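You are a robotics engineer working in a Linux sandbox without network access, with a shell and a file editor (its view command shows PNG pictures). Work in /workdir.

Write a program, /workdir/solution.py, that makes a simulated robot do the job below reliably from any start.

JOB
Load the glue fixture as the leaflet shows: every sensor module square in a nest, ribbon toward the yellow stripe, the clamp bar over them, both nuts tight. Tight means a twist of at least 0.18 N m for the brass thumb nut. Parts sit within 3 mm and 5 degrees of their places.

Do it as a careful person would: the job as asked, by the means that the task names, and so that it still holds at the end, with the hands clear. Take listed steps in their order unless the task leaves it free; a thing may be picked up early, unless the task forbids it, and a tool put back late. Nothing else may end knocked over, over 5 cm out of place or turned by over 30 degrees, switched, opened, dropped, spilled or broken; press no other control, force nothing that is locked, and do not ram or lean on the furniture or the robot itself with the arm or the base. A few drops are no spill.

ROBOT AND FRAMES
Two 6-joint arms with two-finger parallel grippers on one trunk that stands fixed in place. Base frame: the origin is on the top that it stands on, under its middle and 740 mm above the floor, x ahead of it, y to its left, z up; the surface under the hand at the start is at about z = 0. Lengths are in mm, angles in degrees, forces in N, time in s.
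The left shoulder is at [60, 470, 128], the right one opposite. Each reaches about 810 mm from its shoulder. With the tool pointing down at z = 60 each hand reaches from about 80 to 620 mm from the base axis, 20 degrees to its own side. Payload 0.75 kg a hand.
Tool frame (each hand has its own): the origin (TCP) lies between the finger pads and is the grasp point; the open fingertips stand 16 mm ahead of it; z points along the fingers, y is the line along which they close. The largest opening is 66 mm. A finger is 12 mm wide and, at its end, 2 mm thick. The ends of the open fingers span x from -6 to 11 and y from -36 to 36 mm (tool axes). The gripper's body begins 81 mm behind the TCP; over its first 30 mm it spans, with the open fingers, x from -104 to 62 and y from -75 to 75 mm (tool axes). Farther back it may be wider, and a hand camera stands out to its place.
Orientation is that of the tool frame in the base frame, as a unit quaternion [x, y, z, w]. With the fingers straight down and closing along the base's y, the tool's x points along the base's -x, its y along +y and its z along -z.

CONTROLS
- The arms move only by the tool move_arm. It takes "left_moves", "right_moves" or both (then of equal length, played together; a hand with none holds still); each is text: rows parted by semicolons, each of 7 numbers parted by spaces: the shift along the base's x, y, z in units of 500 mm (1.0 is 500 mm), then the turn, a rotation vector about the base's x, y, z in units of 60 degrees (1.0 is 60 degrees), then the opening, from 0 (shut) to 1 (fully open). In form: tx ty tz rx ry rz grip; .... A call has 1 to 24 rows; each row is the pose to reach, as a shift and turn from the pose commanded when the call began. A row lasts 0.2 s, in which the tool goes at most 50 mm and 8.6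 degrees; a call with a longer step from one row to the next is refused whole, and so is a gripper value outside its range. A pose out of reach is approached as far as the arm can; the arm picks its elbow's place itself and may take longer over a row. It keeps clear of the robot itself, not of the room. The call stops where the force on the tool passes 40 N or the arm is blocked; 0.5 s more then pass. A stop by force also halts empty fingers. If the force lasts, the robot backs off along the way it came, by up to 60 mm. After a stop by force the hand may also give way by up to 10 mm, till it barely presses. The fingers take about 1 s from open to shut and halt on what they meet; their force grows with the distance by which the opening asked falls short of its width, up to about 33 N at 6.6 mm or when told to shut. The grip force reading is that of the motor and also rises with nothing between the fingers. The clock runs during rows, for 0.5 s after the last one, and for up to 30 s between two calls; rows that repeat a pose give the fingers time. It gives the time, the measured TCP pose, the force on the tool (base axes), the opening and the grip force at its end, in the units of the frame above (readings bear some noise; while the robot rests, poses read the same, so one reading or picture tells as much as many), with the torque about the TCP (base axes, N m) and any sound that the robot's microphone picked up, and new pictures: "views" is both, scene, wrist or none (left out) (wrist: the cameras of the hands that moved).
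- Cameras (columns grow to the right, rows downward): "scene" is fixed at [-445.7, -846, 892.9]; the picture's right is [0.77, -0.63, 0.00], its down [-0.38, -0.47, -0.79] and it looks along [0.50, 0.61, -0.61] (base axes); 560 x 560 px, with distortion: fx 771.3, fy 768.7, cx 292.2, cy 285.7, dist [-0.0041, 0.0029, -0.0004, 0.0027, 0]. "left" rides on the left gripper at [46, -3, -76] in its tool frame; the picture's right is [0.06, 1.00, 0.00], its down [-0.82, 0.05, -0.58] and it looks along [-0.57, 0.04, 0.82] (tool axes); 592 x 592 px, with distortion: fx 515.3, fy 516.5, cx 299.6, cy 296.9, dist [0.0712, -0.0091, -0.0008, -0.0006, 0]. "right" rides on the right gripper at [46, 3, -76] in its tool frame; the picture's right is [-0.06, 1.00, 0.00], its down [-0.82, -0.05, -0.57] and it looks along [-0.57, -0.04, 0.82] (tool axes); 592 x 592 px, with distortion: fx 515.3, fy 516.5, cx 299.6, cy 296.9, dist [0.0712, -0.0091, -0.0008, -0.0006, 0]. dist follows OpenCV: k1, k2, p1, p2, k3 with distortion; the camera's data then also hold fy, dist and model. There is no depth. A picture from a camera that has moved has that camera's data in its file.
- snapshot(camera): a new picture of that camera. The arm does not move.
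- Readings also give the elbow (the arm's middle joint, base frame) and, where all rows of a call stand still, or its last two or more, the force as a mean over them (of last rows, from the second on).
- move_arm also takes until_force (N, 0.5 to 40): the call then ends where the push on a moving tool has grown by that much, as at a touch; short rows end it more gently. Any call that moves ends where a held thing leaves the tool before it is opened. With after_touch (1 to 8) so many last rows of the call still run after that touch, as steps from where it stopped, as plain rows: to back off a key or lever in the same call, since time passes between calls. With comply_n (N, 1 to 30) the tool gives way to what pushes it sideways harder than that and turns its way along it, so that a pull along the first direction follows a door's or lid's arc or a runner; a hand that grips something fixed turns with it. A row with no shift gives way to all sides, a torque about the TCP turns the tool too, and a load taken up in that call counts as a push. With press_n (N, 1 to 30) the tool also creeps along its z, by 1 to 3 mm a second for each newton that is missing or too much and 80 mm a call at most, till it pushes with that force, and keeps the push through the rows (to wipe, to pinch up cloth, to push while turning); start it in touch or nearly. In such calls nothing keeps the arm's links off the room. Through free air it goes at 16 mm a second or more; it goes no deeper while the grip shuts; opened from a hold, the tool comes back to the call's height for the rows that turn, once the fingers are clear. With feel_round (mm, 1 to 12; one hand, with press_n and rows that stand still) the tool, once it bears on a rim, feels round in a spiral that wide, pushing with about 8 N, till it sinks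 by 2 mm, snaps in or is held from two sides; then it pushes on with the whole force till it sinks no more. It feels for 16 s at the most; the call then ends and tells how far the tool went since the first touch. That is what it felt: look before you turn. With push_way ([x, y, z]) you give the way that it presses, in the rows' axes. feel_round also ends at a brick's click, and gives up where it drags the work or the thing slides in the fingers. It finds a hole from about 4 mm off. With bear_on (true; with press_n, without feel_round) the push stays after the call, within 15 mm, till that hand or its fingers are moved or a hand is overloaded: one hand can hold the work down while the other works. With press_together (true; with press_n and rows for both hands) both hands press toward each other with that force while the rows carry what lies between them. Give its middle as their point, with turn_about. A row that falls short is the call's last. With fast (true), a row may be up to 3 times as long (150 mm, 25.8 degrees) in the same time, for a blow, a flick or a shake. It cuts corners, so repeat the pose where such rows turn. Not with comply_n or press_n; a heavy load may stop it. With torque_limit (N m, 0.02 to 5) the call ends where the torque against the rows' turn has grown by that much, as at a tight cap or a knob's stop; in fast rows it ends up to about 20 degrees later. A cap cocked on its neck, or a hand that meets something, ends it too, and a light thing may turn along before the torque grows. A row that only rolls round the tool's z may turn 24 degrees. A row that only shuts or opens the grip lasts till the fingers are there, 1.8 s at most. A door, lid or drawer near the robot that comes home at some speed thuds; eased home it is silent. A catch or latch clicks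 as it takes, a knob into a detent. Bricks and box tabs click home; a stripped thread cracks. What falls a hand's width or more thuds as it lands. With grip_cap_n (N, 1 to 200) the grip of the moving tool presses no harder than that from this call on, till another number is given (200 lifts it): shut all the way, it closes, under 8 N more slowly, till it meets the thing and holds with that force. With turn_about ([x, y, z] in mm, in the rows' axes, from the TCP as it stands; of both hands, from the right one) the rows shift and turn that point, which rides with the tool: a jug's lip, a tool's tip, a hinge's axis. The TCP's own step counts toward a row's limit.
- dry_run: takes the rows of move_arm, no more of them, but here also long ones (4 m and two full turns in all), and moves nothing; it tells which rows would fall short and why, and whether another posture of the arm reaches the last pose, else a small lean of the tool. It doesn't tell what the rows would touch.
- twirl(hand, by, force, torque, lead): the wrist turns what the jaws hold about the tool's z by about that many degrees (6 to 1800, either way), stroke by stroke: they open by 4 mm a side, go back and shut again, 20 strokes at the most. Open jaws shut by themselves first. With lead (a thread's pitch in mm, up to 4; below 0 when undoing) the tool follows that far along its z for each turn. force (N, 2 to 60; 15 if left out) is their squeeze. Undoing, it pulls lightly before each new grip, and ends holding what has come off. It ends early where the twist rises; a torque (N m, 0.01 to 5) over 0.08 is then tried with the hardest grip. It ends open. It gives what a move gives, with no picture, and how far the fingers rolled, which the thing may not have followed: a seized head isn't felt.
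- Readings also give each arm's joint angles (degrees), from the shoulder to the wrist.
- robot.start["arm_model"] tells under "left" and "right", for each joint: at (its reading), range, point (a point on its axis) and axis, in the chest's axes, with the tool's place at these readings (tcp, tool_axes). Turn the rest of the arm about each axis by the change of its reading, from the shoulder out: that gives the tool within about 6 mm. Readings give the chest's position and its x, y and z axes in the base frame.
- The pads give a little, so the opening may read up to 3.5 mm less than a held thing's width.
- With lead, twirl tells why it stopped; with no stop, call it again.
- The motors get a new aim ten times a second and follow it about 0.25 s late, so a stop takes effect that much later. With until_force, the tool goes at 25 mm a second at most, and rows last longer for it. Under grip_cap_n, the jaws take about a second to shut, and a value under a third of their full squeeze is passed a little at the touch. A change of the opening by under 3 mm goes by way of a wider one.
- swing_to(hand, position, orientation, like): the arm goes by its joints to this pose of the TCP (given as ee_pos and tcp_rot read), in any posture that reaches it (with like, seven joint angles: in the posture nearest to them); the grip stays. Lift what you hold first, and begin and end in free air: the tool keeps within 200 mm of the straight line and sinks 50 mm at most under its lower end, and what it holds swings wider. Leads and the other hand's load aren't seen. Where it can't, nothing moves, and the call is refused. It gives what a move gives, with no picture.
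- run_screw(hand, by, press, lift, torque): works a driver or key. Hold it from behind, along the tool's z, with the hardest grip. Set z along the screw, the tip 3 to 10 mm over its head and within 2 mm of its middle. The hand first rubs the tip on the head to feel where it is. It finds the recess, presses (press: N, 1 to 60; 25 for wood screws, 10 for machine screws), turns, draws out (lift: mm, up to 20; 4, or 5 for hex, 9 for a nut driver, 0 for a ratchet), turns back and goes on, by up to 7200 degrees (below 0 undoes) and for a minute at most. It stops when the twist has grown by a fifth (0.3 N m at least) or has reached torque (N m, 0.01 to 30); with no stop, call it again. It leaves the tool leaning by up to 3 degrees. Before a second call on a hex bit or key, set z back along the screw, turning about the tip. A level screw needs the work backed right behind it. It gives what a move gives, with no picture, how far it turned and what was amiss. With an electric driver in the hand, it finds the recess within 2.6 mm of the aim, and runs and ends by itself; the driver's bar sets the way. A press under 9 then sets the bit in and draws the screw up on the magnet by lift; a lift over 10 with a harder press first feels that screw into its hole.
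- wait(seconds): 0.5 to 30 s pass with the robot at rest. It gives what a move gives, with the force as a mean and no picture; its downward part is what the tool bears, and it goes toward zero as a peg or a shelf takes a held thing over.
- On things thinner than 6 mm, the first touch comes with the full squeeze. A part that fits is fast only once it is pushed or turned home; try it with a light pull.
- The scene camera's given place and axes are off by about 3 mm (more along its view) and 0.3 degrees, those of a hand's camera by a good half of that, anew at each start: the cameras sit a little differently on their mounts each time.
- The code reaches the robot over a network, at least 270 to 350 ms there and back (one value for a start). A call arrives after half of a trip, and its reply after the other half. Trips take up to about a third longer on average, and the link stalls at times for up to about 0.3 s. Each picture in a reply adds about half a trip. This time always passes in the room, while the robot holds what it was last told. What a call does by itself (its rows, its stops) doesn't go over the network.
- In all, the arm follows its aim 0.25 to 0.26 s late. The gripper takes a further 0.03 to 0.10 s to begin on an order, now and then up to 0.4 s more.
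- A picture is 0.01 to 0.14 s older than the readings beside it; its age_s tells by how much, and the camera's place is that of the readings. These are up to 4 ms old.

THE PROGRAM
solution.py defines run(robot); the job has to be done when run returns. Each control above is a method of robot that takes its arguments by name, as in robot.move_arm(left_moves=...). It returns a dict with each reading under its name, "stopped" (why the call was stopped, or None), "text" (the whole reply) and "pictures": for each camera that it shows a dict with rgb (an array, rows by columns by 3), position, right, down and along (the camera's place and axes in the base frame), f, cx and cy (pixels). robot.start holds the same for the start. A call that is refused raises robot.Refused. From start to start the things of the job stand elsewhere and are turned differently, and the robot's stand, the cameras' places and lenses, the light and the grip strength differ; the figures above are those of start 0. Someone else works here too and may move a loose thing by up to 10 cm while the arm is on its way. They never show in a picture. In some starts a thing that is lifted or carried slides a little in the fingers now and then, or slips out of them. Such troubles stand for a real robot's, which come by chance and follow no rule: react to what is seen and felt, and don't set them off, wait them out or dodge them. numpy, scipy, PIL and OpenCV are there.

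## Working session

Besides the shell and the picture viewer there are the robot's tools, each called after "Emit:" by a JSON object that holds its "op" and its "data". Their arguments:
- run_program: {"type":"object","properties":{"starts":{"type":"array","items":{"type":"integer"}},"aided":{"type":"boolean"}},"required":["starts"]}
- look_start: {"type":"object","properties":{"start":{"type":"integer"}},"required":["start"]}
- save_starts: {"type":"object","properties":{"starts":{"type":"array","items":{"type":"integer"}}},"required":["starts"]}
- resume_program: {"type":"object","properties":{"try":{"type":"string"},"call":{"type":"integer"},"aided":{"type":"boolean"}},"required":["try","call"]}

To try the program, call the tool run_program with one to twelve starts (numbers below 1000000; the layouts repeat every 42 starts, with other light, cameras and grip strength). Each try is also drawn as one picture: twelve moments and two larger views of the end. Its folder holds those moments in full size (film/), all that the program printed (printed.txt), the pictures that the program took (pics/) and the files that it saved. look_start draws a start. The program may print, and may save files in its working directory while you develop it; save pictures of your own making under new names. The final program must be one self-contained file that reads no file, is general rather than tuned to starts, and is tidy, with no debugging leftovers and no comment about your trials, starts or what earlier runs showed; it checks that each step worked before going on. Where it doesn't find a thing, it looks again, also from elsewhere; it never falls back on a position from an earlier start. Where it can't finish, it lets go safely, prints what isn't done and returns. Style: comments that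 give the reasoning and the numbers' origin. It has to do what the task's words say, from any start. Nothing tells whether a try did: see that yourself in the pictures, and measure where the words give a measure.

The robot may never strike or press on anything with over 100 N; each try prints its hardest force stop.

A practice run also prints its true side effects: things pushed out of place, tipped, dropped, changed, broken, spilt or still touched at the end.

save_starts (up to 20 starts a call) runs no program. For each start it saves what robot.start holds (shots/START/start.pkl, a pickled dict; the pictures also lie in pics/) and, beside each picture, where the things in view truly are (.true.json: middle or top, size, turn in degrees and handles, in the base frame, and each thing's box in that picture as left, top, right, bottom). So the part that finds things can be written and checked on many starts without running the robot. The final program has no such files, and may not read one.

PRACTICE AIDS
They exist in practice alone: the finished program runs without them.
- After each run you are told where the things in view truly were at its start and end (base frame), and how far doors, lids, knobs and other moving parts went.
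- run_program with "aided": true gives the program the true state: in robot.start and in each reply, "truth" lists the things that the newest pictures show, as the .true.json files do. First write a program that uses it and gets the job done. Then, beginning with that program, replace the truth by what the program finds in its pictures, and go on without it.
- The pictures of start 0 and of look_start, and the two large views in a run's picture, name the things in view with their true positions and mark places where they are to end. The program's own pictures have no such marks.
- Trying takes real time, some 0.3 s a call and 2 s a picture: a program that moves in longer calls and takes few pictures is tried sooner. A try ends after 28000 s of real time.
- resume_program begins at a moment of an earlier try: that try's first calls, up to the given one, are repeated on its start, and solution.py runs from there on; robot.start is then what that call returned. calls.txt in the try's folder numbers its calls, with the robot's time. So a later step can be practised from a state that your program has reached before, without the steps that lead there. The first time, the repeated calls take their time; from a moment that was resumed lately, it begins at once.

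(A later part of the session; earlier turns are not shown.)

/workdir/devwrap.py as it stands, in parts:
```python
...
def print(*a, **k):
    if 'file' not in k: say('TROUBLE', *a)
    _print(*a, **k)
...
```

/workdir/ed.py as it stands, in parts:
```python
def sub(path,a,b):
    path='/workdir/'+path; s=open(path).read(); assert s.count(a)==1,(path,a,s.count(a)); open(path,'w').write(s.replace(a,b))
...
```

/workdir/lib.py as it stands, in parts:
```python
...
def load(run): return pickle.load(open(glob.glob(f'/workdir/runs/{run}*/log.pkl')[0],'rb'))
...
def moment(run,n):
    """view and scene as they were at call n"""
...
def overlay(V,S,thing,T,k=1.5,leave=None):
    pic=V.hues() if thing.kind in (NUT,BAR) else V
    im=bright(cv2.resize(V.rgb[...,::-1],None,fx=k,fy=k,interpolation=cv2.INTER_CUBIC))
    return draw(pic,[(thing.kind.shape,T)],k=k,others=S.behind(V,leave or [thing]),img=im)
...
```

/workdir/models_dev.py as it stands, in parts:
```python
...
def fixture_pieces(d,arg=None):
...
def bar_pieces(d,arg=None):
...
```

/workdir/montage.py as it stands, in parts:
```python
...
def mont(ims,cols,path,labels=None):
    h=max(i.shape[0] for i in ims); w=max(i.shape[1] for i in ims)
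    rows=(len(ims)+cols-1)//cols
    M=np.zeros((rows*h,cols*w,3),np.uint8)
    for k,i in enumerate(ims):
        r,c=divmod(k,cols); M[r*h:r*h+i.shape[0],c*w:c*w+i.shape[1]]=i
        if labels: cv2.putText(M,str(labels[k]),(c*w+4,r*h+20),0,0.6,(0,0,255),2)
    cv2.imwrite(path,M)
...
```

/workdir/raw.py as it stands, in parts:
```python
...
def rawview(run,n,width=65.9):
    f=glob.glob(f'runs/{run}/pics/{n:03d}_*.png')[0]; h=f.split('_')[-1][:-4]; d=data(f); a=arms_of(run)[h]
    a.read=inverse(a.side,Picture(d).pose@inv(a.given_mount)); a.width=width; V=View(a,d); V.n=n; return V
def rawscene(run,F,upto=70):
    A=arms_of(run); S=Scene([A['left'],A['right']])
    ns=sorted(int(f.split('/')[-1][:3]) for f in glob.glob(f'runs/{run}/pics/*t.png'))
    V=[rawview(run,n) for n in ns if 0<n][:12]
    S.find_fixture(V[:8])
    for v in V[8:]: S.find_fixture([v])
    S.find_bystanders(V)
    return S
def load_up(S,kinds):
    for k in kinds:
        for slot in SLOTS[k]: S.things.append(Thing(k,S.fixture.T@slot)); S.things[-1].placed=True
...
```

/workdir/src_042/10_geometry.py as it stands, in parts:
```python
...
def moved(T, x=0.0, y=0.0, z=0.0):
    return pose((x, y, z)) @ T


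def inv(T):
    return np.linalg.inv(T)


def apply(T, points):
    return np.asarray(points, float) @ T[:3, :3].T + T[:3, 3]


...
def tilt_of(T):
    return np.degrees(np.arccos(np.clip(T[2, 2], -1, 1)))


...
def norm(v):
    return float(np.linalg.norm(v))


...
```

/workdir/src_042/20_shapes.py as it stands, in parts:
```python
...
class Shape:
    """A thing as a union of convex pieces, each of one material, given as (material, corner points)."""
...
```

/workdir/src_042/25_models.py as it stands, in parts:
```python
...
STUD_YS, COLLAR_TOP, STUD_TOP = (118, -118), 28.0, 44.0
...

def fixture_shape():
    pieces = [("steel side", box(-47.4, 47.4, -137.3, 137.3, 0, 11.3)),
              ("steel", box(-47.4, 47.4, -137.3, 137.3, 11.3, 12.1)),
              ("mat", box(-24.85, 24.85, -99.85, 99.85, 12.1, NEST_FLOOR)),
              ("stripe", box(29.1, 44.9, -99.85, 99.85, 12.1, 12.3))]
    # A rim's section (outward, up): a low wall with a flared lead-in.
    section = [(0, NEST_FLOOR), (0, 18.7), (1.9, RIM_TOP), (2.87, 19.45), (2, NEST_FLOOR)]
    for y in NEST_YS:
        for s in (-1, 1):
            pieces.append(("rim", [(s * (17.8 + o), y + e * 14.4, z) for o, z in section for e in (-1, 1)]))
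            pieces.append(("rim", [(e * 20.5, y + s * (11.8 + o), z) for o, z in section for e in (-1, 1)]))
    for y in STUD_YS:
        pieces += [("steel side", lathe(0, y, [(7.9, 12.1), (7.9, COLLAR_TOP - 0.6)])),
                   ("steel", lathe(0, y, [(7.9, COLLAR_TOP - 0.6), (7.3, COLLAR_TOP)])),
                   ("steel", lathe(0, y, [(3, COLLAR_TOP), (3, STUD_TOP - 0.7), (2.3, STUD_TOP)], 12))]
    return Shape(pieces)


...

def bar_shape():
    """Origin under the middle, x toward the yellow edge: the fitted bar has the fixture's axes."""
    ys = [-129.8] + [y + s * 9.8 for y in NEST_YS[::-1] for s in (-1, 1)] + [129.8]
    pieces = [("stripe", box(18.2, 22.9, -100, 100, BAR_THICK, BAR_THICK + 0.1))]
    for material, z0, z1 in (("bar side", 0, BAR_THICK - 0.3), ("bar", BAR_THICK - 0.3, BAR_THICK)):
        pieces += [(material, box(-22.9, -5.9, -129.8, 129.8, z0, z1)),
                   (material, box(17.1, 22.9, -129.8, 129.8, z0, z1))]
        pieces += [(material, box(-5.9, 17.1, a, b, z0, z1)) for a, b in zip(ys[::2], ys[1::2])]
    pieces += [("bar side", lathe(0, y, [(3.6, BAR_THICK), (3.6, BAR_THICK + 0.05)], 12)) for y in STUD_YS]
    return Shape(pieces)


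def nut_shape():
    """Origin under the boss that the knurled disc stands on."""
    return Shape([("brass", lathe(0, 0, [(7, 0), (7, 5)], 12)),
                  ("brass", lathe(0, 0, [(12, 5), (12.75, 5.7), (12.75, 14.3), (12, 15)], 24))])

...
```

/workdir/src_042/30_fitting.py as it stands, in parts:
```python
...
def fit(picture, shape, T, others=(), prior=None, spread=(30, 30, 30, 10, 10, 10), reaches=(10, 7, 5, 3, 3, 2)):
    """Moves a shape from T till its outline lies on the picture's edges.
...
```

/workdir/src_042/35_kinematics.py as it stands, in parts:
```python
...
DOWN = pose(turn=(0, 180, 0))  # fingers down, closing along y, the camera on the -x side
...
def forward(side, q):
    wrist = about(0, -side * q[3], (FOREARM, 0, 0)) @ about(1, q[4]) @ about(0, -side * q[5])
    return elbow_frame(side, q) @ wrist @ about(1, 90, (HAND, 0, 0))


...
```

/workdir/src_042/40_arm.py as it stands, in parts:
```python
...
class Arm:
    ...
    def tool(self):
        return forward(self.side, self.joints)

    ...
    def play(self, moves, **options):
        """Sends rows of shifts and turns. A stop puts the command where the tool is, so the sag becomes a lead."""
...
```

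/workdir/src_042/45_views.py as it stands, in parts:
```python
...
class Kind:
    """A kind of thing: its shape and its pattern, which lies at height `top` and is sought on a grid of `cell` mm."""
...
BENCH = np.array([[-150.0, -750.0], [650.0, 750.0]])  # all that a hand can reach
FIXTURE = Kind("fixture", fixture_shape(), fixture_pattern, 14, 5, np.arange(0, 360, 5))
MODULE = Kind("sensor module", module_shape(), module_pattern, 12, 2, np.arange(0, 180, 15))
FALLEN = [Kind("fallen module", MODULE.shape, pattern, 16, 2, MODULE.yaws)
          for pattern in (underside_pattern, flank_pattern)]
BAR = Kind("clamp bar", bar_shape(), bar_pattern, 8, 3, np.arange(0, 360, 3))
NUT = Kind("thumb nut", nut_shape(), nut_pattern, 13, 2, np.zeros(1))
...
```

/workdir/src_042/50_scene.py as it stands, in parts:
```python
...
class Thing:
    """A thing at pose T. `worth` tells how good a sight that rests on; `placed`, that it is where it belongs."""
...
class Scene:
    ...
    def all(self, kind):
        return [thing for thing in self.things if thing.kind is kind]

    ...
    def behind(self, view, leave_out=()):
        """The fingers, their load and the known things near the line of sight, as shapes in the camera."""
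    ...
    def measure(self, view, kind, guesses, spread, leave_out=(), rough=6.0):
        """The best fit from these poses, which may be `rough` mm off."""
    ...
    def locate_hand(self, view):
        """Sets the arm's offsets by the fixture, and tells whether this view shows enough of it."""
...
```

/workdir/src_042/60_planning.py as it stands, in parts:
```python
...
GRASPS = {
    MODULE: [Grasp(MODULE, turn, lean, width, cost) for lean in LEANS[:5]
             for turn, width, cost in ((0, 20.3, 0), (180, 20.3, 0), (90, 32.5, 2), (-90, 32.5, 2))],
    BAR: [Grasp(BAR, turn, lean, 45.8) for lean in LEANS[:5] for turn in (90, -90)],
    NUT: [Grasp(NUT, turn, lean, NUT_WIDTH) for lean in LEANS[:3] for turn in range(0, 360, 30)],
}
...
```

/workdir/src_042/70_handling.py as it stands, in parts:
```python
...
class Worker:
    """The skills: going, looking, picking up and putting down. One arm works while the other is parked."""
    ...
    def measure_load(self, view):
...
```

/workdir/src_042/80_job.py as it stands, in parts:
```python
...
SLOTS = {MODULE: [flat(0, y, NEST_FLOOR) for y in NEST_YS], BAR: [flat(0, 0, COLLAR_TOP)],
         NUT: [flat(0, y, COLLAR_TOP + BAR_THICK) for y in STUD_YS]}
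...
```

View /workdir/m.png

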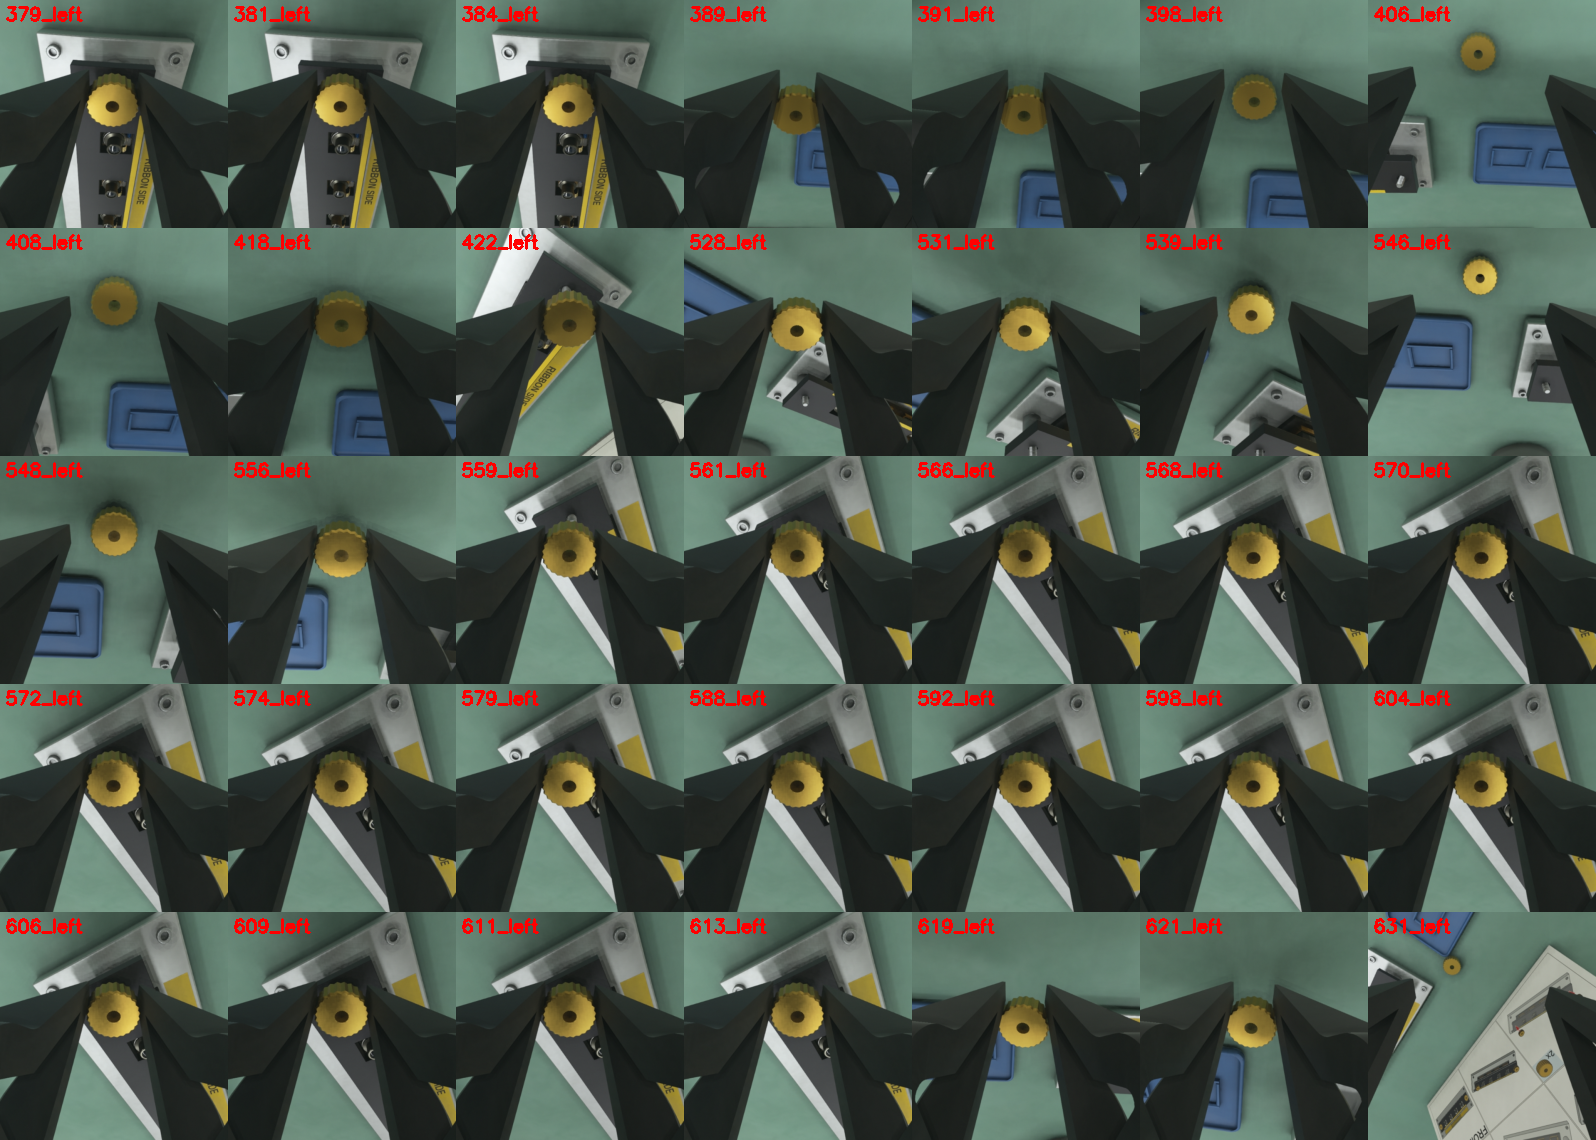

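```bash
cd /workdir && cat > t59.py <<'E'
from raw import *
run=sys.argv[1]; S=rawscene(run,None); load_up(S,(MODULE,BAR))
for n in map(int,sys.argv[2].split(',')):
    V=rawview(run,n,24.5); a=V.arm; a.tool=forward(a.side,a.read+a.offsets)
    a.load=Thing(NUT,inv(GRASPS[NUT][0].T))
    W=Worker.__new__(Worker); W.scene=S
    ok=W.measure_load(V); ok=W.measure_load(V)
    for _ in range(2):
        loc=S.locate_hand(V)
    seen=S.measure(V,FIXTURE,[S.fixture.T],(8,8,8,3,3,3),[S.fixture],4)
    a.tool=forward(a.side,a.read+a.offsets)
    slot=min(SLOTS[NUT],key=lambda s:norm((S.fixture.T@s-a.tool)[:3,3]))
    R=inv(S.fixture.T@slot)@a.tool@a.load.T
    print(n,ok,loc,'%.2f/%d'%(seen.share,seen.count),'rel',R[:3,3],'tilt %.1f'%tilt_of(R),'in tool',a.load.T[:3,3],'tilt %.1f'%tilt_of(a.load.T@DOWN),'read z %.1f'%forward(a.side,a.read)[2,3],'tool',apply(inv(S.fixture.T@slot),a.tool[:3,3]))
E
python t59.py 045_start226 333,339,346,348,351,353,355,360,369,374,376,379,381,384,422,424,432,438,444,446,450,452,454,459,468,475,479,481,483,485,487,559,561,566,568,570,572,574,579,588,592,598,604,606,609,611,613
```

```text
333 True True 0.89/251 rel [-0.66  1.4  10.43] tilt 0.9 in tool [-0.48  0.27 18.7 ] tilt 0.7 read z 68.8 tool [-1.06  2.17 29.11]
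339 True True 0.93/236 rel [-2.13  1.38 11.51] tilt 1.2 in tool [-0.55  0.26 18.77] tilt 0.6 read z 69.9 tool [-2.62  2.18 30.26]
346 True True 0.96/237 rel [-1.18  2.26 12.8 ] tilt 1.7 in tool [-0.53  0.28 18.73] tilt 0.7 read z 71.2 tool [-1.85  2.92 31.52]
348 True True 0.95/223 rel [-1.5   0.52  6.26] tilt 2.8 in tool [-1.87  0.35 18.91] tilt 2.0 read z 64.8 tool [-2.35  2.6  25.14]
351 True True 0.97/225 rel [-1.7   0.48  6.23] tilt 3.1 in tool [-1.91  0.35 18.88] tilt 1.9 read z 64.8 tool [-2.66  2.56 25.07]
353 True True 0.97/225 rel [-1.87  0.47  6.13] tilt 3.2 in tool [-1.97  0.36 18.89] tilt 1.8 read z 64.7 tool [-2.91  2.61 24.98]
355 True True 0.97/224 rel [-1.97  0.48  6.2 ] tilt 3.4 in tool [-2.04  0.32 18.8 ] tilt 1.4 read z 64.9 tool [-3.09  2.59 24.96]
360 True True 0.96/252 rel [-2.43  0.6  20.93] tilt 2.4 in tool [-3.84  0.32 19.32] tilt 0.7 read z 79.8 tool [-3.12  4.88 40.15]
369 True True 0.95/222 rel [-0.97  2.7  10.74] tilt 2.0 in tool [-3.6   0.33 19.13] tilt 0.8 read z 69.3 tool [-1.73  6.28 29.86]
374 True True 0.97/225 rel [-1.79  2.69 11.49] tilt 2.0 in tool [-3.61  0.32 19.15] tilt 0.7 read z 70.1 tool [-2.52  6.26 30.63]
376 True True 0.96/220 rel [-2.15  0.44  6.11] tilt 3.3 in tool [-4.45  0.33 19.42] tilt 2.2 read z 65.1 tool [-2.93  5.03 25.49]
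379 True True 0.95/218 rel [-2.18  0.4   6.04] tilt 3.5 in tool [-4.5   0.34 19.46] tilt 2.2 read z 65.1 tool [-3.05  5.   25.46]
381 True True 0.96/217 rel [-2.23  0.4   6.12] tilt 3.6 in tool [-4.52  0.37 19.41] tilt 2.2 read z 65.3 tool [-3.15  5.   25.49]
384 True True 0.97/219 rel [-2.26  0.45  6.13] tilt 3.7 in tool [-4.59  0.31 19.21] tilt 1.6 read z 65.2 tool [-3.27  5.04 25.31]
422 True True 0.94/229 rel [-2.69  2.62 30.98] tilt 1.5 in tool [ 1.33 -0.26 17.95] tilt 1.5 read z 89.6 tool [-2.74  1.8  48.96]
424 True True 0.94/233 rel [-2.82  2.64 18.04] tilt 2.3 in tool [ 1.39 -0.17 17.9 ] tilt 1.4 read z 77.0 tool [-3.07  1.68 35.96]
432 True True 0.97/242 rel [-1.33  2.63  9.99] tilt 2.4 in tool [ 1.31 -0.19 17.95] tilt 1.3 read z 69.1 tool [-1.64  1.75 27.96]
438 True True 0.96/237 rel [-1.18  0.22  9.69] tilt 2.5 in tool [ 1.35 -0.23 17.93] tilt 1.5 read z 68.6 tool [-1.45 -0.41 27.66]
444 True True 0.97/250 rel [-2.07  2.16 10.07] tilt 2.3 in tool [ 1.31 -0.24 17.93] tilt 1.4 read z 69.1 tool [-2.31  1.43 28.04]
446 True True 0.92/252 rel [-2.46  0.21  4.73] tilt 2.6 in tool [ 0.3  -0.   18.19] tilt 2.2 read z 64.2 tool [-3.43  0.43 22.9 ]
450 True True 0.93/253 rel [-2.52  0.16  4.62] tilt 2.5 in tool [ 0.27 -0.1  18.22] tilt 2.2 read z 64.2 tool [-3.49  0.42 22.81]
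452 True True 0.93/252 rel [-2.52  0.16  4.59] tilt 2.5 in tool [ 0.27 -0.13 18.18] tilt 2.2 read z 64.2 tool [-3.51  0.42 22.75]
454 True True 0.94/250 rel [-2.5   0.11  4.57] tilt 2.7 in tool [ 0.15 -0.15 18.2 ] tilt 2.0 read z 64.2 tool [-3.59  0.41 22.73]
459 True True 0.93/241 rel [-2.58  2.27 19.45] tilt 2.0 in tool [-0.68 -0.27 18.68] tilt 2.2 read z 79.6 tool [-3.98  3.42 38.05]
468 True True 0.92/241 rel [-1.41  2.33  8.76] tilt 2.9 in tool [-0.68 -0.24 18.71] tilt 2.1 read z 68.9 tool [-3.11  3.4  27.37]
475 True True 0.94/248 rel [-1.66  3.13  8.96] tilt 2.9 in tool [-0.69 -0.3  18.71] tilt 2.2 read z 69.2 tool [-3.36  4.14 27.58]
479 True True 0.94/245 rel [-2.27  1.82  9.15] tilt 3.0 in tool [-0.7  -0.26 18.7 ] tilt 2.1 read z 69.7 tool [-3.98  2.93 27.75]
481 True True 0.94/250 rel [-2.6   0.27  4.64] tilt 2.8 in tool [-0.88 -0.25 18.91] tilt 3.1 read z 65.2 tool [-4.52  1.61 23.43]
483 True True 0.94/245 rel [-2.6   0.27  4.62] tilt 3.0 in tool [-0.89 -0.22 18.89] tilt 3.1 read z 65.2 tool [-4.57  1.62 23.38]
485 True True 0.94/246 rel [-2.62  0.25  4.53] tilt 2.9 in tool [-0.97 -0.27 18.96] tilt 3.0 read z 65.4 tool [-4.59  1.65 23.35]
487 True True 0.96/248 rel [-2.66  0.2   4.51] tilt 3.0 in tool [-1.08 -0.31 18.84] tilt 2.9 read z 65.2 tool [-4.69  1.64 23.22]
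559 True True 0.96/236 rel [-3.39  1.76 32.25] tilt 0.9 in tool [ 0.58 -0.32 17.01] tilt 1.4 read z 89.0 tool [-3.84  1.3  49.27]
561 True True 0.97/241 rel [-1.66  2.57 19.28] tilt 1.6 in tool [ 0.68 -0.23 16.91] tilt 1.2 read z 75.8 tool [-2.34  2.14 36.18]
566 True True 0.98/240 rel [-1.7   2.21 10.11] tilt 1.0 in tool [ 0.69 -0.23 16.93] tilt 1.3 read z 67.1 tool [-2.21  1.94 27.05]
568 True True 0.97/238 rel [-1.33  0.55  5.93] tilt 1.2 in tool [-0.31 -0.33 17.19] tilt 2.4 read z 63.0 tool [-1.36  1.22 23.11]
570 True True 0.97/235 rel [-1.27  0.5   5.86] tilt 1.0 in tool [-0.43 -0.29 17.24] tilt 2.1 read z 62.9 tool [-1.22  1.19 23.09]
572 True True 0.98/237 rel [-1.23  0.46  5.89] tilt 0.9 in tool [-0.45 -0.28 17.24] tilt 2.0 read z 62.9 tool [-1.16  1.13 23.12]
574 True True 0.95/232 rel [-1.18  0.42  5.91] tilt 0.9 in tool [-0.47 -0.27 17.25] tilt 2.0 read z 63.0 tool [-1.1   1.11 23.16]
579 True True 0.98/235 rel [-2.96  2.47 21.32] tilt 3.5 in tool [-0.78 -0.21 17.35] tilt 1.5 read z 78.7 tool [-3.44  3.61 38.64]
588 True True 0.97/237 rel [-2.67  1.75 12.2 ] tilt 2.4 in tool [-0.75 -0.2  17.33] tilt 1.5 read z 69.5 tool [-2.84  2.71 29.52]
592 True True 0.96/238 rel [-2.52  1.79 12.54] tilt 2.3 in tool [-0.78 -0.2  17.37] tilt 1.5 read z 69.9 tool [-2.65  2.76 29.9 ]
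598 True True 0.98/240 rel [-2.29  2.19 12.86] tilt 2.2 in tool [-0.78 -0.22 17.35] tilt 1.5 read z 70.1 tool [-2.4   3.12 30.2 ]
604 True True 0.95/232 rel [-2.11  3.11 13.36] tilt 2.3 in tool [-0.73 -0.21 17.32] tilt 1.6 read z 70.6 tool [-2.23  3.95 30.68]
606 True True 0.94/224 rel [-1.    0.38  5.98] tilt 0.9 in tool [-2.4  -0.29 17.86] tilt 2.6 read z 63.7 tool [-0.27  2.72 23.84]
609 True True 0.95/226 rel [-1.2   0.71  6.1 ] tilt 0.8 in tool [-2.49 -0.27 17.92] tilt 2.5 read z 63.9 tool [-0.46  3.1  24.02]
611 True True 0.94/226 rel [-1.21  0.67  7.64] tilt 0.6 in tool [-2.52 -0.18 18.  ] tilt 2.1 read z 65.5 tool [-0.32  3.12 25.62]
613 True True 0.95/226 rel [-1.12  0.72  7.96] tilt 1.0 in tool [-2.76  0.05 18.23] tilt 1.1 read z 66.0 tool [-0.27  3.48 26.17]
```

```bash
cd /workdir && cat > t60.py <<'E'
from raw import *
run=sys.argv[1]; S=rawscene(run,None); load_up(S,(MODULE,BAR)); ims=[]
for n in map(int,sys.argv[2].split(',')):
    V=rawview(run,n,24.5); a=V.arm; a.tool=forward(a.side,a.read+a.offsets)
    a.load=Thing(NUT,inv(GRASPS[NUT][0].T))
    W=Worker.__new__(Worker); W.scene=S
    ok=W.measure_load(V); ok=W.measure_load(V)
    loc=S.locate_hand(V)
    seen=S.measure(V,FIXTURE,[S.fixture.T],(8,8,8,3,3,3),[S.fixture],4)
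    f=seen
    for _ in range(3): f=fit(V,FIXTURE.shape,f.T,S.behind(V,[S.fixture]),spread=(30,30,30,10,10,10),reaches=(3,2,2))
    a.tool=forward(a.side,a.read+a.offsets)
    slot=min(SLOTS[NUT],key=lambda s:norm((S.fixture.T@s-a.tool)[:3,3]))
    R=inv(S.fixture.T@slot)@a.tool@a.load.T; D=inv(seen.T@slot)@inv(a.mount)@a.load.T; E=inv(f.T@slot)@inv(a.mount)@a.load.T
    print(n,'%.2f/%d'%(seen.share,seen.count),'filt',R[:3,3],R[:2,2]*57,'direct',D[:3,3],D[:2,2]*57,'free',E[:3,3],E[:2,2]*57,'sd',np.sqrt(np.diag(f.covariance))[3:], 'off',a.offsets)
    ims.append(overlay(V,S,S.fixture,f.T,1.35))
mont(ims[:4],2,'m.png')
E
python t60.py 045_start226 422,446,559,568,323,325,333,346,348,351,422,424,444,446,450,559,561,566,568,570
```

```text
422 0.95/225 filt [ 0.36  3.06 32.22] [1.1  0.44] direct [ 0.03  3.72 31.03] [0.51 1.36] free [ 0.08  3.78 30.86] [0.49 1.46] sd [0.32 0.54 0.14] off [-0.77  0.02  0.59  1.06  1.62  1.41]
446 0.96/253 filt [-0.66  0.59  6.42] [ 0.03 -0.22] direct [-2.64  0.18  4.52] [-2.85 -0.42] free [-2.98  0.1   4.27] [-3.32 -0.54] sd [0.23 0.97 0.15] off [-0.7  -0.09  0.82  0.83  1.22  1.45]
559 0.95/237 filt [-1.6   1.58 32.11] [ 0.57 -0.68] direct [-1.34  0.92 32.78] [ 0.83 -1.41] free [-1.37  0.93 32.8 ] [ 0.81 -1.41] sd [0.22 0.22 0.09] off [-0.69  0.07  0.61  0.93  1.65  1.57]
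568 0.98/241 filt [-0.5   0.48  5.78] [-0.28 -0.67] direct [-0.67  0.33  6.09] [-0.45 -0.94] free [-0.8   0.35  6.06] [-0.56 -0.88] sd [0.23 0.33 0.11] off [-0.67  0.2   0.39  0.78  1.8   1.66]
323 0.92/300 filt [-1.91  4.2  29.2 ] [-1.58 -0.19] direct [-3.26  4.14 29.  ] [-2.63 -0.17] free [-2.71  4.2  29.08] [-2.17 -0.18] sd [0.1  0.53 0.03] off [-0.62  0.19  0.36  0.75  1.78  1.7 ]
325 0.90/261 filt [-0.93  2.06 21.05] [-1.34 -0.22] direct [-1.82  2.08 20.89] [-2.12 -0.24] free [-1.28  2.13 20.94] [-1.6  -0.26] sd [0.09 0.58 0.03] off [-0.57  0.18  0.37  0.59  1.71  1.82]
333 0.90/233 filt [-0.79  1.36 10.46] [-0.96  0.35] direct [-2.88  1.16  9.99] [-3.19  0.32] free [-2.93  1.16  9.98] [-3.24  0.32] sd [0.09 0.42 0.03] off [-0.48  0.21  0.33  0.36  1.63  1.96]
346 0.95/293 filt [-0.49  2.43 12.79] [-0.93 -0.11] direct [-1.79  2.28 12.68] [-2.26 -0.11] free [-1.05  2.42 12.75] [-1.43 -0.13] sd [0.09 0.51 0.03] off [-0.47  0.21  0.35  0.35  1.65  2.  ]
348 0.94/223 filt [-0.8   0.59  6.39] [-1.73 -1.02] direct [-2.56  0.44  6.01] [-3.75 -1.06] free [-2.57  0.45  6.  ] [-3.76 -1.06] sd [0.09 0.42 0.03] off [-0.38  0.19  0.34  0.11  1.58  2.15]
351 0.95/223 filt [-0.93  0.55  6.39] [-2.   -1.02] direct [-2.56  0.42  6.02] [-3.82 -1.06] free [-2.59  0.43  6.02] [-3.86 -1.06] sd [0.09 0.41 0.03] off [-0.29  0.19  0.35 -0.1   1.52  2.31]
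422 0.97/230 filt [-0.91  2.82 31.77] [-0.    0.29] direct [-0.52  3.57 30.99] [0.1 1.2] free [ 0.61  3.95 30.93] [0.91 1.62] sd [0.34 0.55 0.15] off [-0.2   0.19  0.41 -0.1   1.46  2.3 ]
424 0.95/234 filt [-1.5   2.81 19.08] [-0.75 -0.14] direct [-3.7   2.61 17.13] [-3.29 -0.08] free [-4.11  2.52 16.82] [-3.76 -0.14] sd [0.26 1.13 0.15] off [-0.2   0.16  0.49 -0.19  1.34  2.34]
444 0.96/246 filt [-0.83  2.32 11.2 ] [-0.58  0.52] direct [-2.65  2.05  9.59] [-2.91  0.48] free [-3.1   1.95  9.24] [-3.48  0.39] sd [0.24 1.02 0.15] off [-0.18  0.13  0.52 -0.25  1.22  2.39]
446 0.96/252 filt [-1.41  0.33  5.87] [-1.02 -0.41] direct [-2.83  0.12  4.37] [-3.12 -0.47] free [-2.99  0.1   4.26] [-3.33 -0.55] sd [0.23 0.97 0.15] off [-0.18  0.1   0.63 -0.35  1.12  2.44]
450 0.97/251 filt [-1.47  0.35  5.72] [-0.9  -0.32] direct [-2.85  0.07  4.31] [-2.93 -0.41] free [-3.14 -0.    4.07] [-3.34 -0.5 ] sd [0.23 0.97 0.15] off [-0.15  0.08  0.68 -0.42  1.    2.48]
559 0.95/237 filt [-2.53  1.56 32.17] [-0.24 -0.64] direct [-1.35  0.93 32.78] [ 0.82 -1.4 ] free [-1.36  0.93 32.8 ] [ 0.81 -1.41] sd [0.22 0.22 0.09] off [-0.32  0.12  0.52  0.13  1.42  2.12]
561 0.95/236 filt [-1.07  2.5  19.26] [-1.09 -0.39] direct [ 0.1   1.86 19.68] [-0.08 -1.2 ] free [ 0.49  1.69 19.84] [ 0.19 -1.45] sd [0.25 0.32 0.11] off [-0.37  0.16  0.41  0.17  1.49  2.16]
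566 0.98/243 filt [-1.31  2.16 10.13] [-0.57  0.17] direct [-0.81  1.88 10.28] [-0.07 -0.25] free [-1.    1.93 10.22] [-0.22 -0.15] sd [0.24 0.35 0.11] off [-0.39  0.24  0.36  0.19  1.53  2.18]
568 0.97/237 filt [-1.07  0.48  5.87] [-0.86 -0.59] direct [-0.76  0.35  6.07] [-0.52 -0.9 ] free [-0.83  0.36  6.05] [-0.59 -0.86] sd [0.22 0.32 0.11] off [-0.41  0.23  0.33  0.19  1.58  2.19]
570 0.97/236 filt [-1.05  0.47  5.83] [-0.71 -0.5 ] direct [-0.76  0.28  6.03] [-0.38 -0.86] free [-0.86  0.3   6.  ] [-0.47 -0.81] sd [0.22 0.32 0.11] off [-0.4   0.25  0.28  0.19  1.63  2.21]
```

View /workdir/m.png

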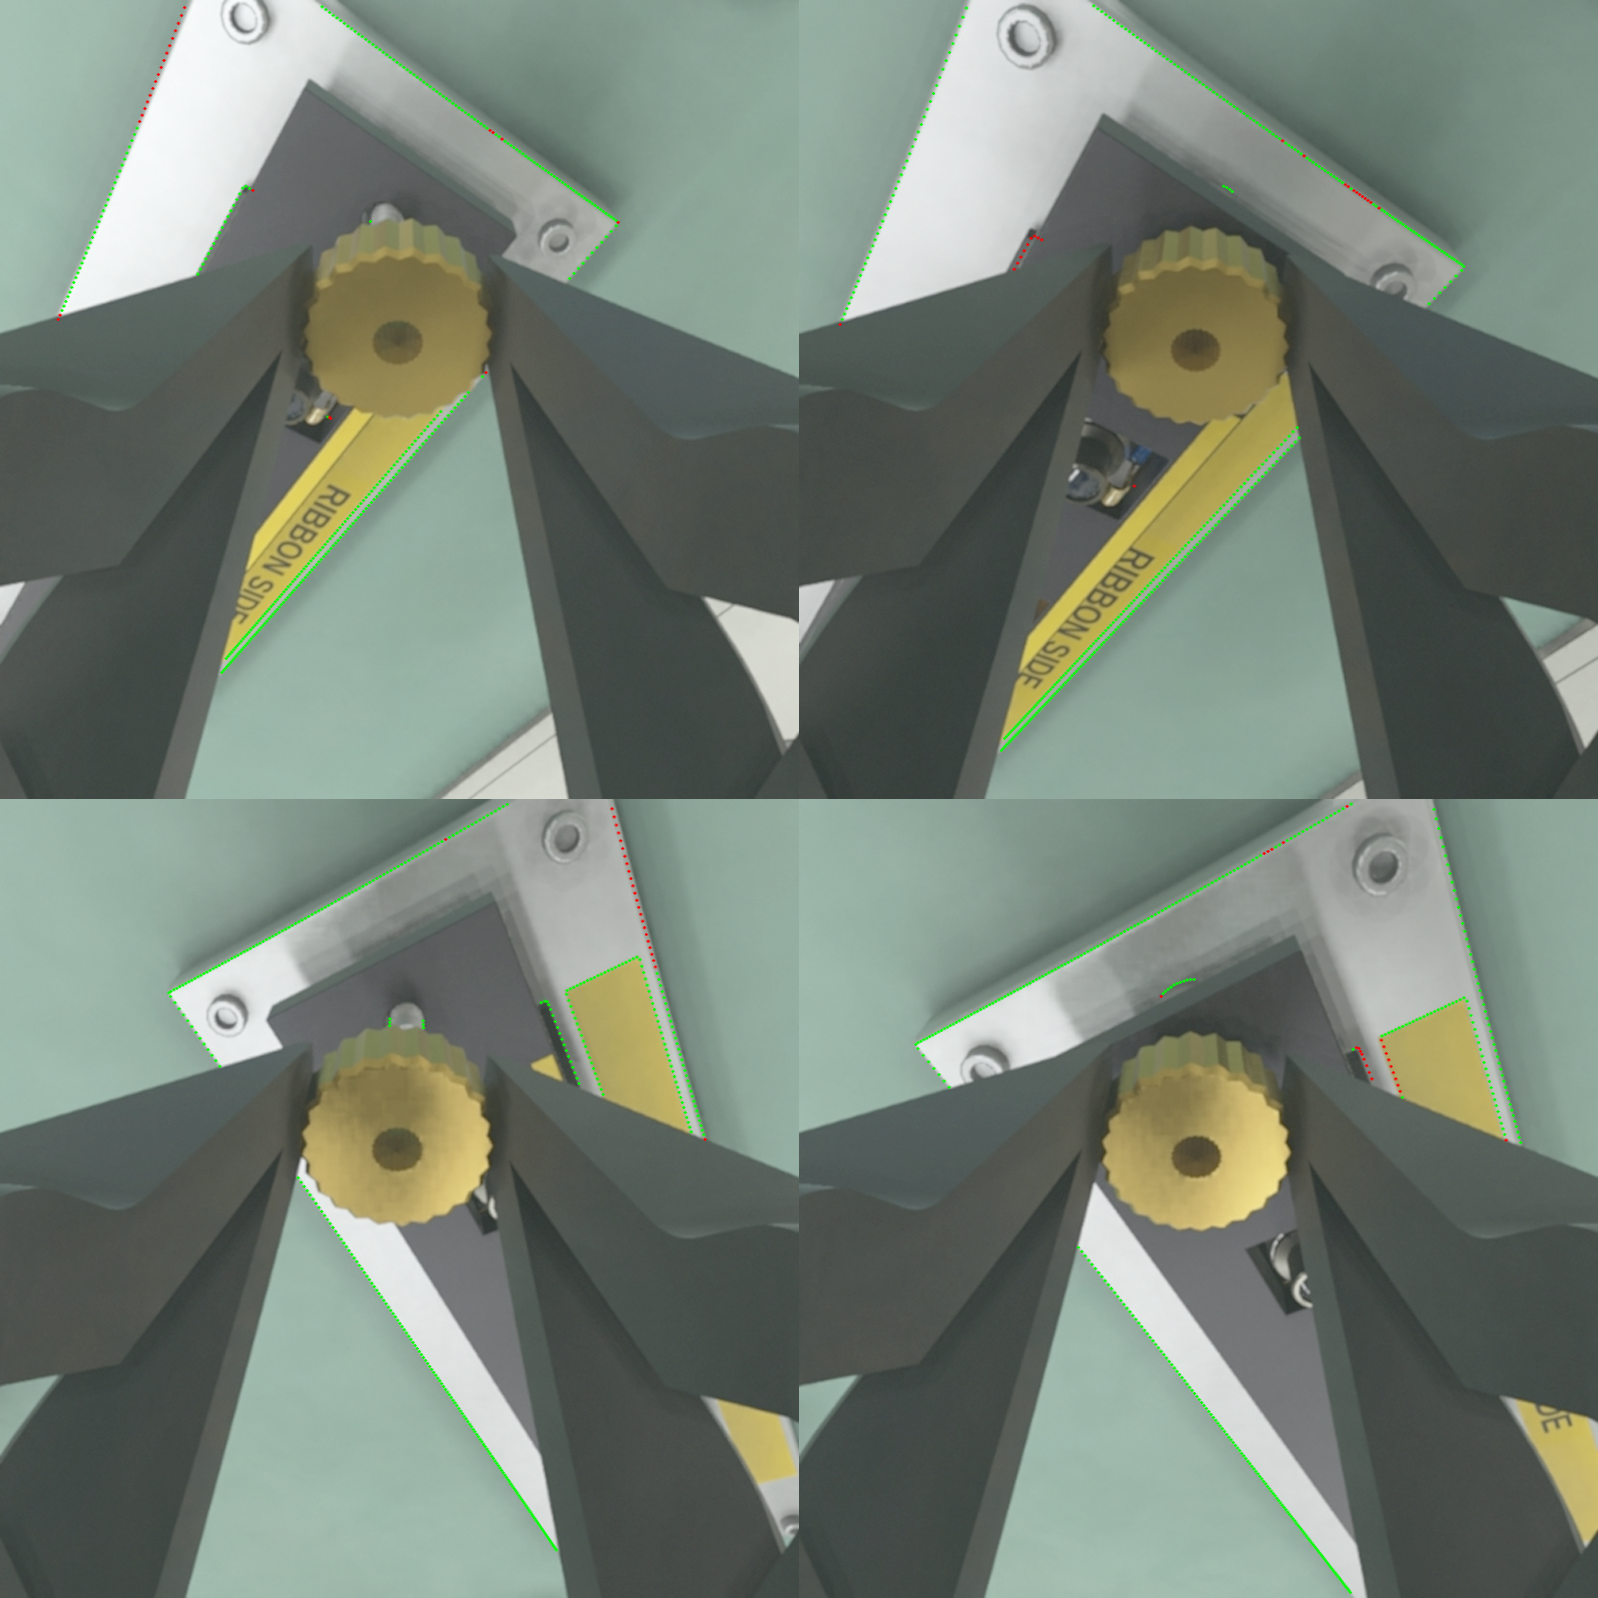

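```bash
cd /workdir && cat > t61.py <<'E'
from raw import *
run=sys.argv[1]; S=rawscene(run,None); load_up(S,(MODULE,BAR)); ims=[]
for n in map(int,sys.argv[2].split(',')):
    V=rawview(run,n,24.5); a=V.arm; a.tool=forward(a.side,a.read+a.offsets)
    a.load=Thing(NUT,inv(GRASPS[NUT][0].T))
    W=Worker.__new__(Worker); W.scene=S
    ok=W.measure_load(V); ok=W.measure_load(V); L=a.load.T
    loc=S.locate_hand(V);loc=S.locate_hand(V)
    a.tool=forward(a.side,a.read+a.offsets)
    slot=min(SLOTS[NUT],key=lambda s:norm((S.fixture.T@s-a.tool)[:3,3]))
    print(n)
    for dy in (-3,-2,0,2,3,4):
        seen=S.measure(V,FIXTURE,[moved(S.fixture.T,y=dy)],(8,8,8,3,3,3),[S.fixture],4)
        D=inv(seen.T@slot)@inv(a.mount)@L
        print('   dy',dy,'%.2f/%d'%(seen.share,seen.count),D[:3,3],D[:2,2]*57)
        if dy==2: ims.append(overlay(V,S,S.fixture,seen.T,1.35))
    for dx in (-2,2):
        a.load.T=moved(L,x=dx); W.measure_load(V); print('   nut',dx,(a.load.T-L)[:3,3])
mont(ims[:4],2,'m.png')
E
python t61.py 045_start226 346,444,559,566
```

```text
346
   dy -3 0.62/143 [ 0.71  4.7  12.82] [ 0.43 -0.13]
   dy -2 0.87/250 [-0.56  2.46 12.83] [-0.94 -0.13]
   dy 0 0.87/249 [-0.56  2.46 12.83] [-0.95 -0.13]
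   dy 2 0.87/251 [-0.74 -0.23 12.82] [-1.14 -0.13]
   dy 3 0.88/255 [-0.65 -0.23 12.83] [-1.05 -0.13]
   dy 4 0.88/256 [-0.66 -0.23 12.83] [-1.06 -0.13]
   nut -2 [-0.01 -0.03  0.03]
   nut 2 [ 0.01 -0.03  0.  ]
444
   dy -3 0.96/245 [-2.58  2.07  9.64] [-2.81  0.49]
   dy -2 0.96/244 [-2.61  2.07  9.62] [-2.84  0.49]
   dy 0 0.96/244 [-2.6   2.07  9.63] [-2.83  0.49]
   dy 2 0.93/249 [ 0.29  0.37 11.45] [0.76 0.55]
   dy 3 0.92/247 [ 0.28  0.37 11.45] [0.76 0.54]
   dy 4 0.93/248 [ 0.29  0.37 11.45] [0.77 0.55]
   nut -2 [-0.03  0.02  0.02]
   nut 2 [-0.05  0.01  0.05]
559
   dy -3 0.67/162 [ 0.06  3.36 31.44] [ 2.33 -0.6 ]
   dy -2 0.95/237 [-1.35  0.92 32.78] [ 0.83 -1.41]
   dy 0 0.95/237 [-1.35  0.92 32.78] [ 0.83 -1.41]
   dy 2 0.88/236 [-2.14 -0.4  32.26] [ 0.41 -0.76]
   dy 3 0.88/236 [-2.17 -0.41 32.28] [ 0.38 -0.77]
   dy 4 0.88/236 [-2.17 -0.41 32.27] [ 0.38 -0.77]
   nut -2 [ 0.04  0.04 -0.07]
   nut 2 [-0.13  0.    0.12]
566
   dy -3 0.58/138 [0.54 4.18 9.4 ] [1.69 0.15]
   dy -2 0.99/244 [-0.76  1.87 10.29] [-0.03 -0.28]
   dy 0 0.99/244 [-0.76  1.87 10.29] [-0.03 -0.28]
   dy 2 0.83/205 [ 4.22 -1.66  7.84] [ 5.81 -1.74]
   dy 3 0.83/216 [ 0.29 -0.64  9.9 ] [ 1.17 -0.41]
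   dy 4 0.83/216 [ 0.3  -0.65  9.9 ] [ 1.17 -0.42]
   nut -2 [ 0.01  0.01 -0.01]
   nut 2 [-0.05 -0.03  0.04]
```

```bash
cd /workdir && cat > e10.py <<'E'
from ed import sub
p='src/25_models.py'
sub(p,'def fixture_shape():','def fixture_pieces():')
sub(p,'''(2.3, STUD_TOP)], 12))]
    return Shape(pieces)''','''(2.3, STUD_TOP)], 12))]
    return pieces''')
sub(p,'def bar_shape():','def bar_pieces():')
sub(p,'''BAR_THICK + 0.05)], 12)) for y in STUD_YS]
    return Shape(pieces)
''','''BAR_THICK + 0.05)], 12)) for y in STUD_YS]
    return pieces


def clamped_pieces():
    """The fixture with the bar on its studs, which leave it 0.6 mm of play."""
    return fixture_pieces() + [(material, np.add(points, (0, 0, COLLAR_TOP))) for material, points in bar_pieces()]
''')
p='src/45_views.py'
sub(p,'''FIXTURE = Kind("fixture", fixture_shape(), fixture_pattern, 14, 5, np.arange(0, 360, 5))
''','''FIXTURE = Kind("fixture", Shape(fixture_pieces()), fixture_pattern, 14, 5, np.arange(0, 360, 5))
CLAMPED = Kind("fixture with the bar", Shape(clamped_pieces()))
''')
sub(p,'bar_shape(), bar_pattern','Shape(bar_pieces()), bar_pattern')
E
python e10.py; cat > t62.py <<'E'
from raw import *
import re
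out=[]
for d in sorted(glob.glob('runs/04[01]_*')):
    run=d.split('/')[1]
    for l in open(d+'/dev.txt'):
        if 'SCREW' in l:
            n=int(l[1:].split()[0]); V,S=moment(run,n); a=V.arm
            if not S.all(BAR): continue
            W=Worker.__new__(Worker); W.scene=S; W.measure_load(V)
            slot=min(SLOTS[NUT],key=lambda s:norm((S.fixture.T@s-a.tool)[:3,3])); row=[]
            for kind,leave in ((FIXTURE,[S.fixture]),(CLAMPED,[S.fixture]+S.all(BAR))):
                R=[]
                for dy in (0,-2.5,2.5):
                    seen=S.measure(V,kind,[moved(S.fixture.T,y=dy)],(8,8,8,3,3,3),leave,4)
                    R.append((inv(seen.T@slot)@inv(a.mount)@a.load.T)[:3,3])
                    if dy==0: sh='%.2f/%d'%(seen.share,seen.count)
                row.append(R); print(run[-8:],n,sh,R[0],'spread %.1f'%np.abs(R-R[0]).max(),end=' | ')
            print(); out.append(row)
out=np.array(out); print(out[:,:,0].mean(0),out[:,:,0].std(0)); print(out.mean((0,2)),out.std((0,2)))
E
python t62.py
```

```text
_start25 315 0.97/266 [-1.86  0.45  5.59] spread 1.9 | _start25 315 0.84/414 [0.8  1.28 6.32] spread 2.6 | Traceback (most recent call last):
  File "/workdir/t62.py", line 10, in <module>
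    W=Worker.__new__(Worker); W.scene=S; W.measure_load(V)
                                         ~~~~~~~~~~~~~~^^^
  File "/workdir/src/70_handling.py", line 70, in measure_load
    axes = np.abs(load.T[:3, :3].T)
                  ^^^^^^
AttributeError: 'NoneType' object has no attribute 'T'
```

```bash
cd /workdir && sed -i 's/if not S.all(BAR): continue/if not S.all(BAR) or not a.load: continue/' t62.py && python t62.py
```

```text
_start25 315 0.97/266 [-1.86  0.45  5.59] spread 1.9 | _start25 315 0.84/414 [0.8  1.28 6.32] spread 2.6 | 
_start25 465 0.97/232 [-2.2  -0.09  6.11] spread 2.1 | _start25 465 0.81/620 [1.09 0.31 6.42] spread 2.9 | 
_start33 300 0.96/258 [-1.34  0.6   6.07] spread 2.0 | _start33 300 0.86/443 [1.14 1.28 6.33] spread 2.3 | 
_start33 446 0.94/252 [-0.57  0.09  6.42] spread 1.9 | _start33 446 0.81/674 [1.17 0.26 6.46] spread 1.8 | 
_start37 323 0.93/275 [-2.13  0.43  5.54] spread 2.5 | _start37 323 0.83/432 [0.11 0.9  6.58] spread 2.5 | 
_start37 511 0.92/231 [-0.57  0.08  6.42] spread 2.0 | _start37 511 0.75/496 [-0.45 -0.61  5.44] spread 2.7 | 
_start66 538 0.93/300 [-1.83 -0.21  6.28] spread 2.4 | _start66 538 0.83/649 [0.15 0.22 6.41] spread 2.0 | 
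_start79 335 0.96/303 [-0.29  1.13  6.58] spread 2.7 | _start79 335 0.79/631 [1.36 1.36 6.12] spread 3.1 | 
_start79 549 0.94/222 [-1.13 -0.09  6.45] spread 2.1 | _start79 549 0.77/512 [-0.81 -0.13  6.28] spread 2.1 | 
_start81 308 0.94/271 [-1.63  0.24  5.67] spread 2.0 | _start81 308 0.81/421 [-0.74  0.2   6.51] spread 2.1 | 
_start81 455 0.92/295 [-0.62  0.04  6.43] spread 2.0 | _start81 455 0.75/599 [ 0.65 -0.11  5.37] spread 2.1 | 
_start83 275 0.95/226 [-1.09  0.51  6.  ] spread 2.6 | _start83 275 0.81/621 [1.18 0.77 5.81] spread 2.9 | 
_start83 407 0.95/244 [-0.89 -0.02  6.45] spread 2.3 | _start83 407 0.73/567 [1.22 0.11 6.57] spread 2.2 | 
start108 423 0.92/237 [-0.47  0.59  6.18] spread 2.7 | start108 423 0.80/585 [ 0.78 -0.33  6.15] spread 2.9 | 
start108 602 0.93/234 [-1.56 -0.12  6.34] spread 2.2 | start108 602 0.67/526 [ 0.93 -0.66  6.26] spread 2.7 | 
start123 370 0.95/279 [-1.28  0.55  6.04] spread 2.7 | start123 370 0.82/558 [0.12 0.49 6.19] spread 2.6 | 
start125 374 0.97/227 [-0.98  0.61  6.22] spread 2.7 | start125 374 0.85/639 [0.33 0.52 6.57] spread 2.7 | 
start125 478 0.93/252 [-0.64 -0.02  6.52] spread 2.1 | start125 478 0.81/571 [-0.07 -0.63  6.36] spread 2.8 | 
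_start62 425 0.94/255 [-0.96  0.5   6.07] spread 2.6 | _start62 425 0.85/668 [1.14 0.57 5.6 ] spread 2.7 | 
_start62 624 0.97/234 [-2.2  -0.1   6.08] spread 2.3 | _start62 624 0.78/501 [0.99 0.19 6.17] spread 3.0 | 
_start67 384 0.98/272 [-0.42  0.6   6.16] spread 2.7 | _start67 384 0.83/661 [1.46 0.48 4.2 ] spread 2.6 | 
_start67 512 0.92/233 [-0.62  0.16  6.29] spread 2.1 | _start67 512 0.81/632 [1.07 0.34 6.33] spread 3.1 | 
_start68 345 0.92/239 [-1.4   0.55  6.1 ] spread 2.5 | _start68 345 0.75/500 [ 0.54 -0.19  6.39] spread 3.1 | 
_start68 457 0.93/241 [-0.4   0.15  6.44] spread 2.0 | _start68 457 0.78/526 [ 0.81 -0.49  4.9 ] spread 2.5 | 
_start75 539 0.97/239 [-2.93  0.16  4.3 ] spread 3.1 | _start75 539 0.79/367 [0.38 1.23 5.92] spread 1.8 | 
_start75 683 0.93/240 [-1.62  0.    6.19] spread 2.3 | _start75 683 0.78/519 [-0.36 -0.43  5.39] spread 2.9 | 
[[-1.22  0.26  6.11]
 [ 0.58  0.27  6.04]] [[0.67 0.32 0.45]
 [0.64 0.6  0.57]]
[[-0.96  0.25  6.21]
 [ 0.58  0.36  5.99]] [[0.67 1.29 0.39]
 [0.68 1.48 0.88]]
```

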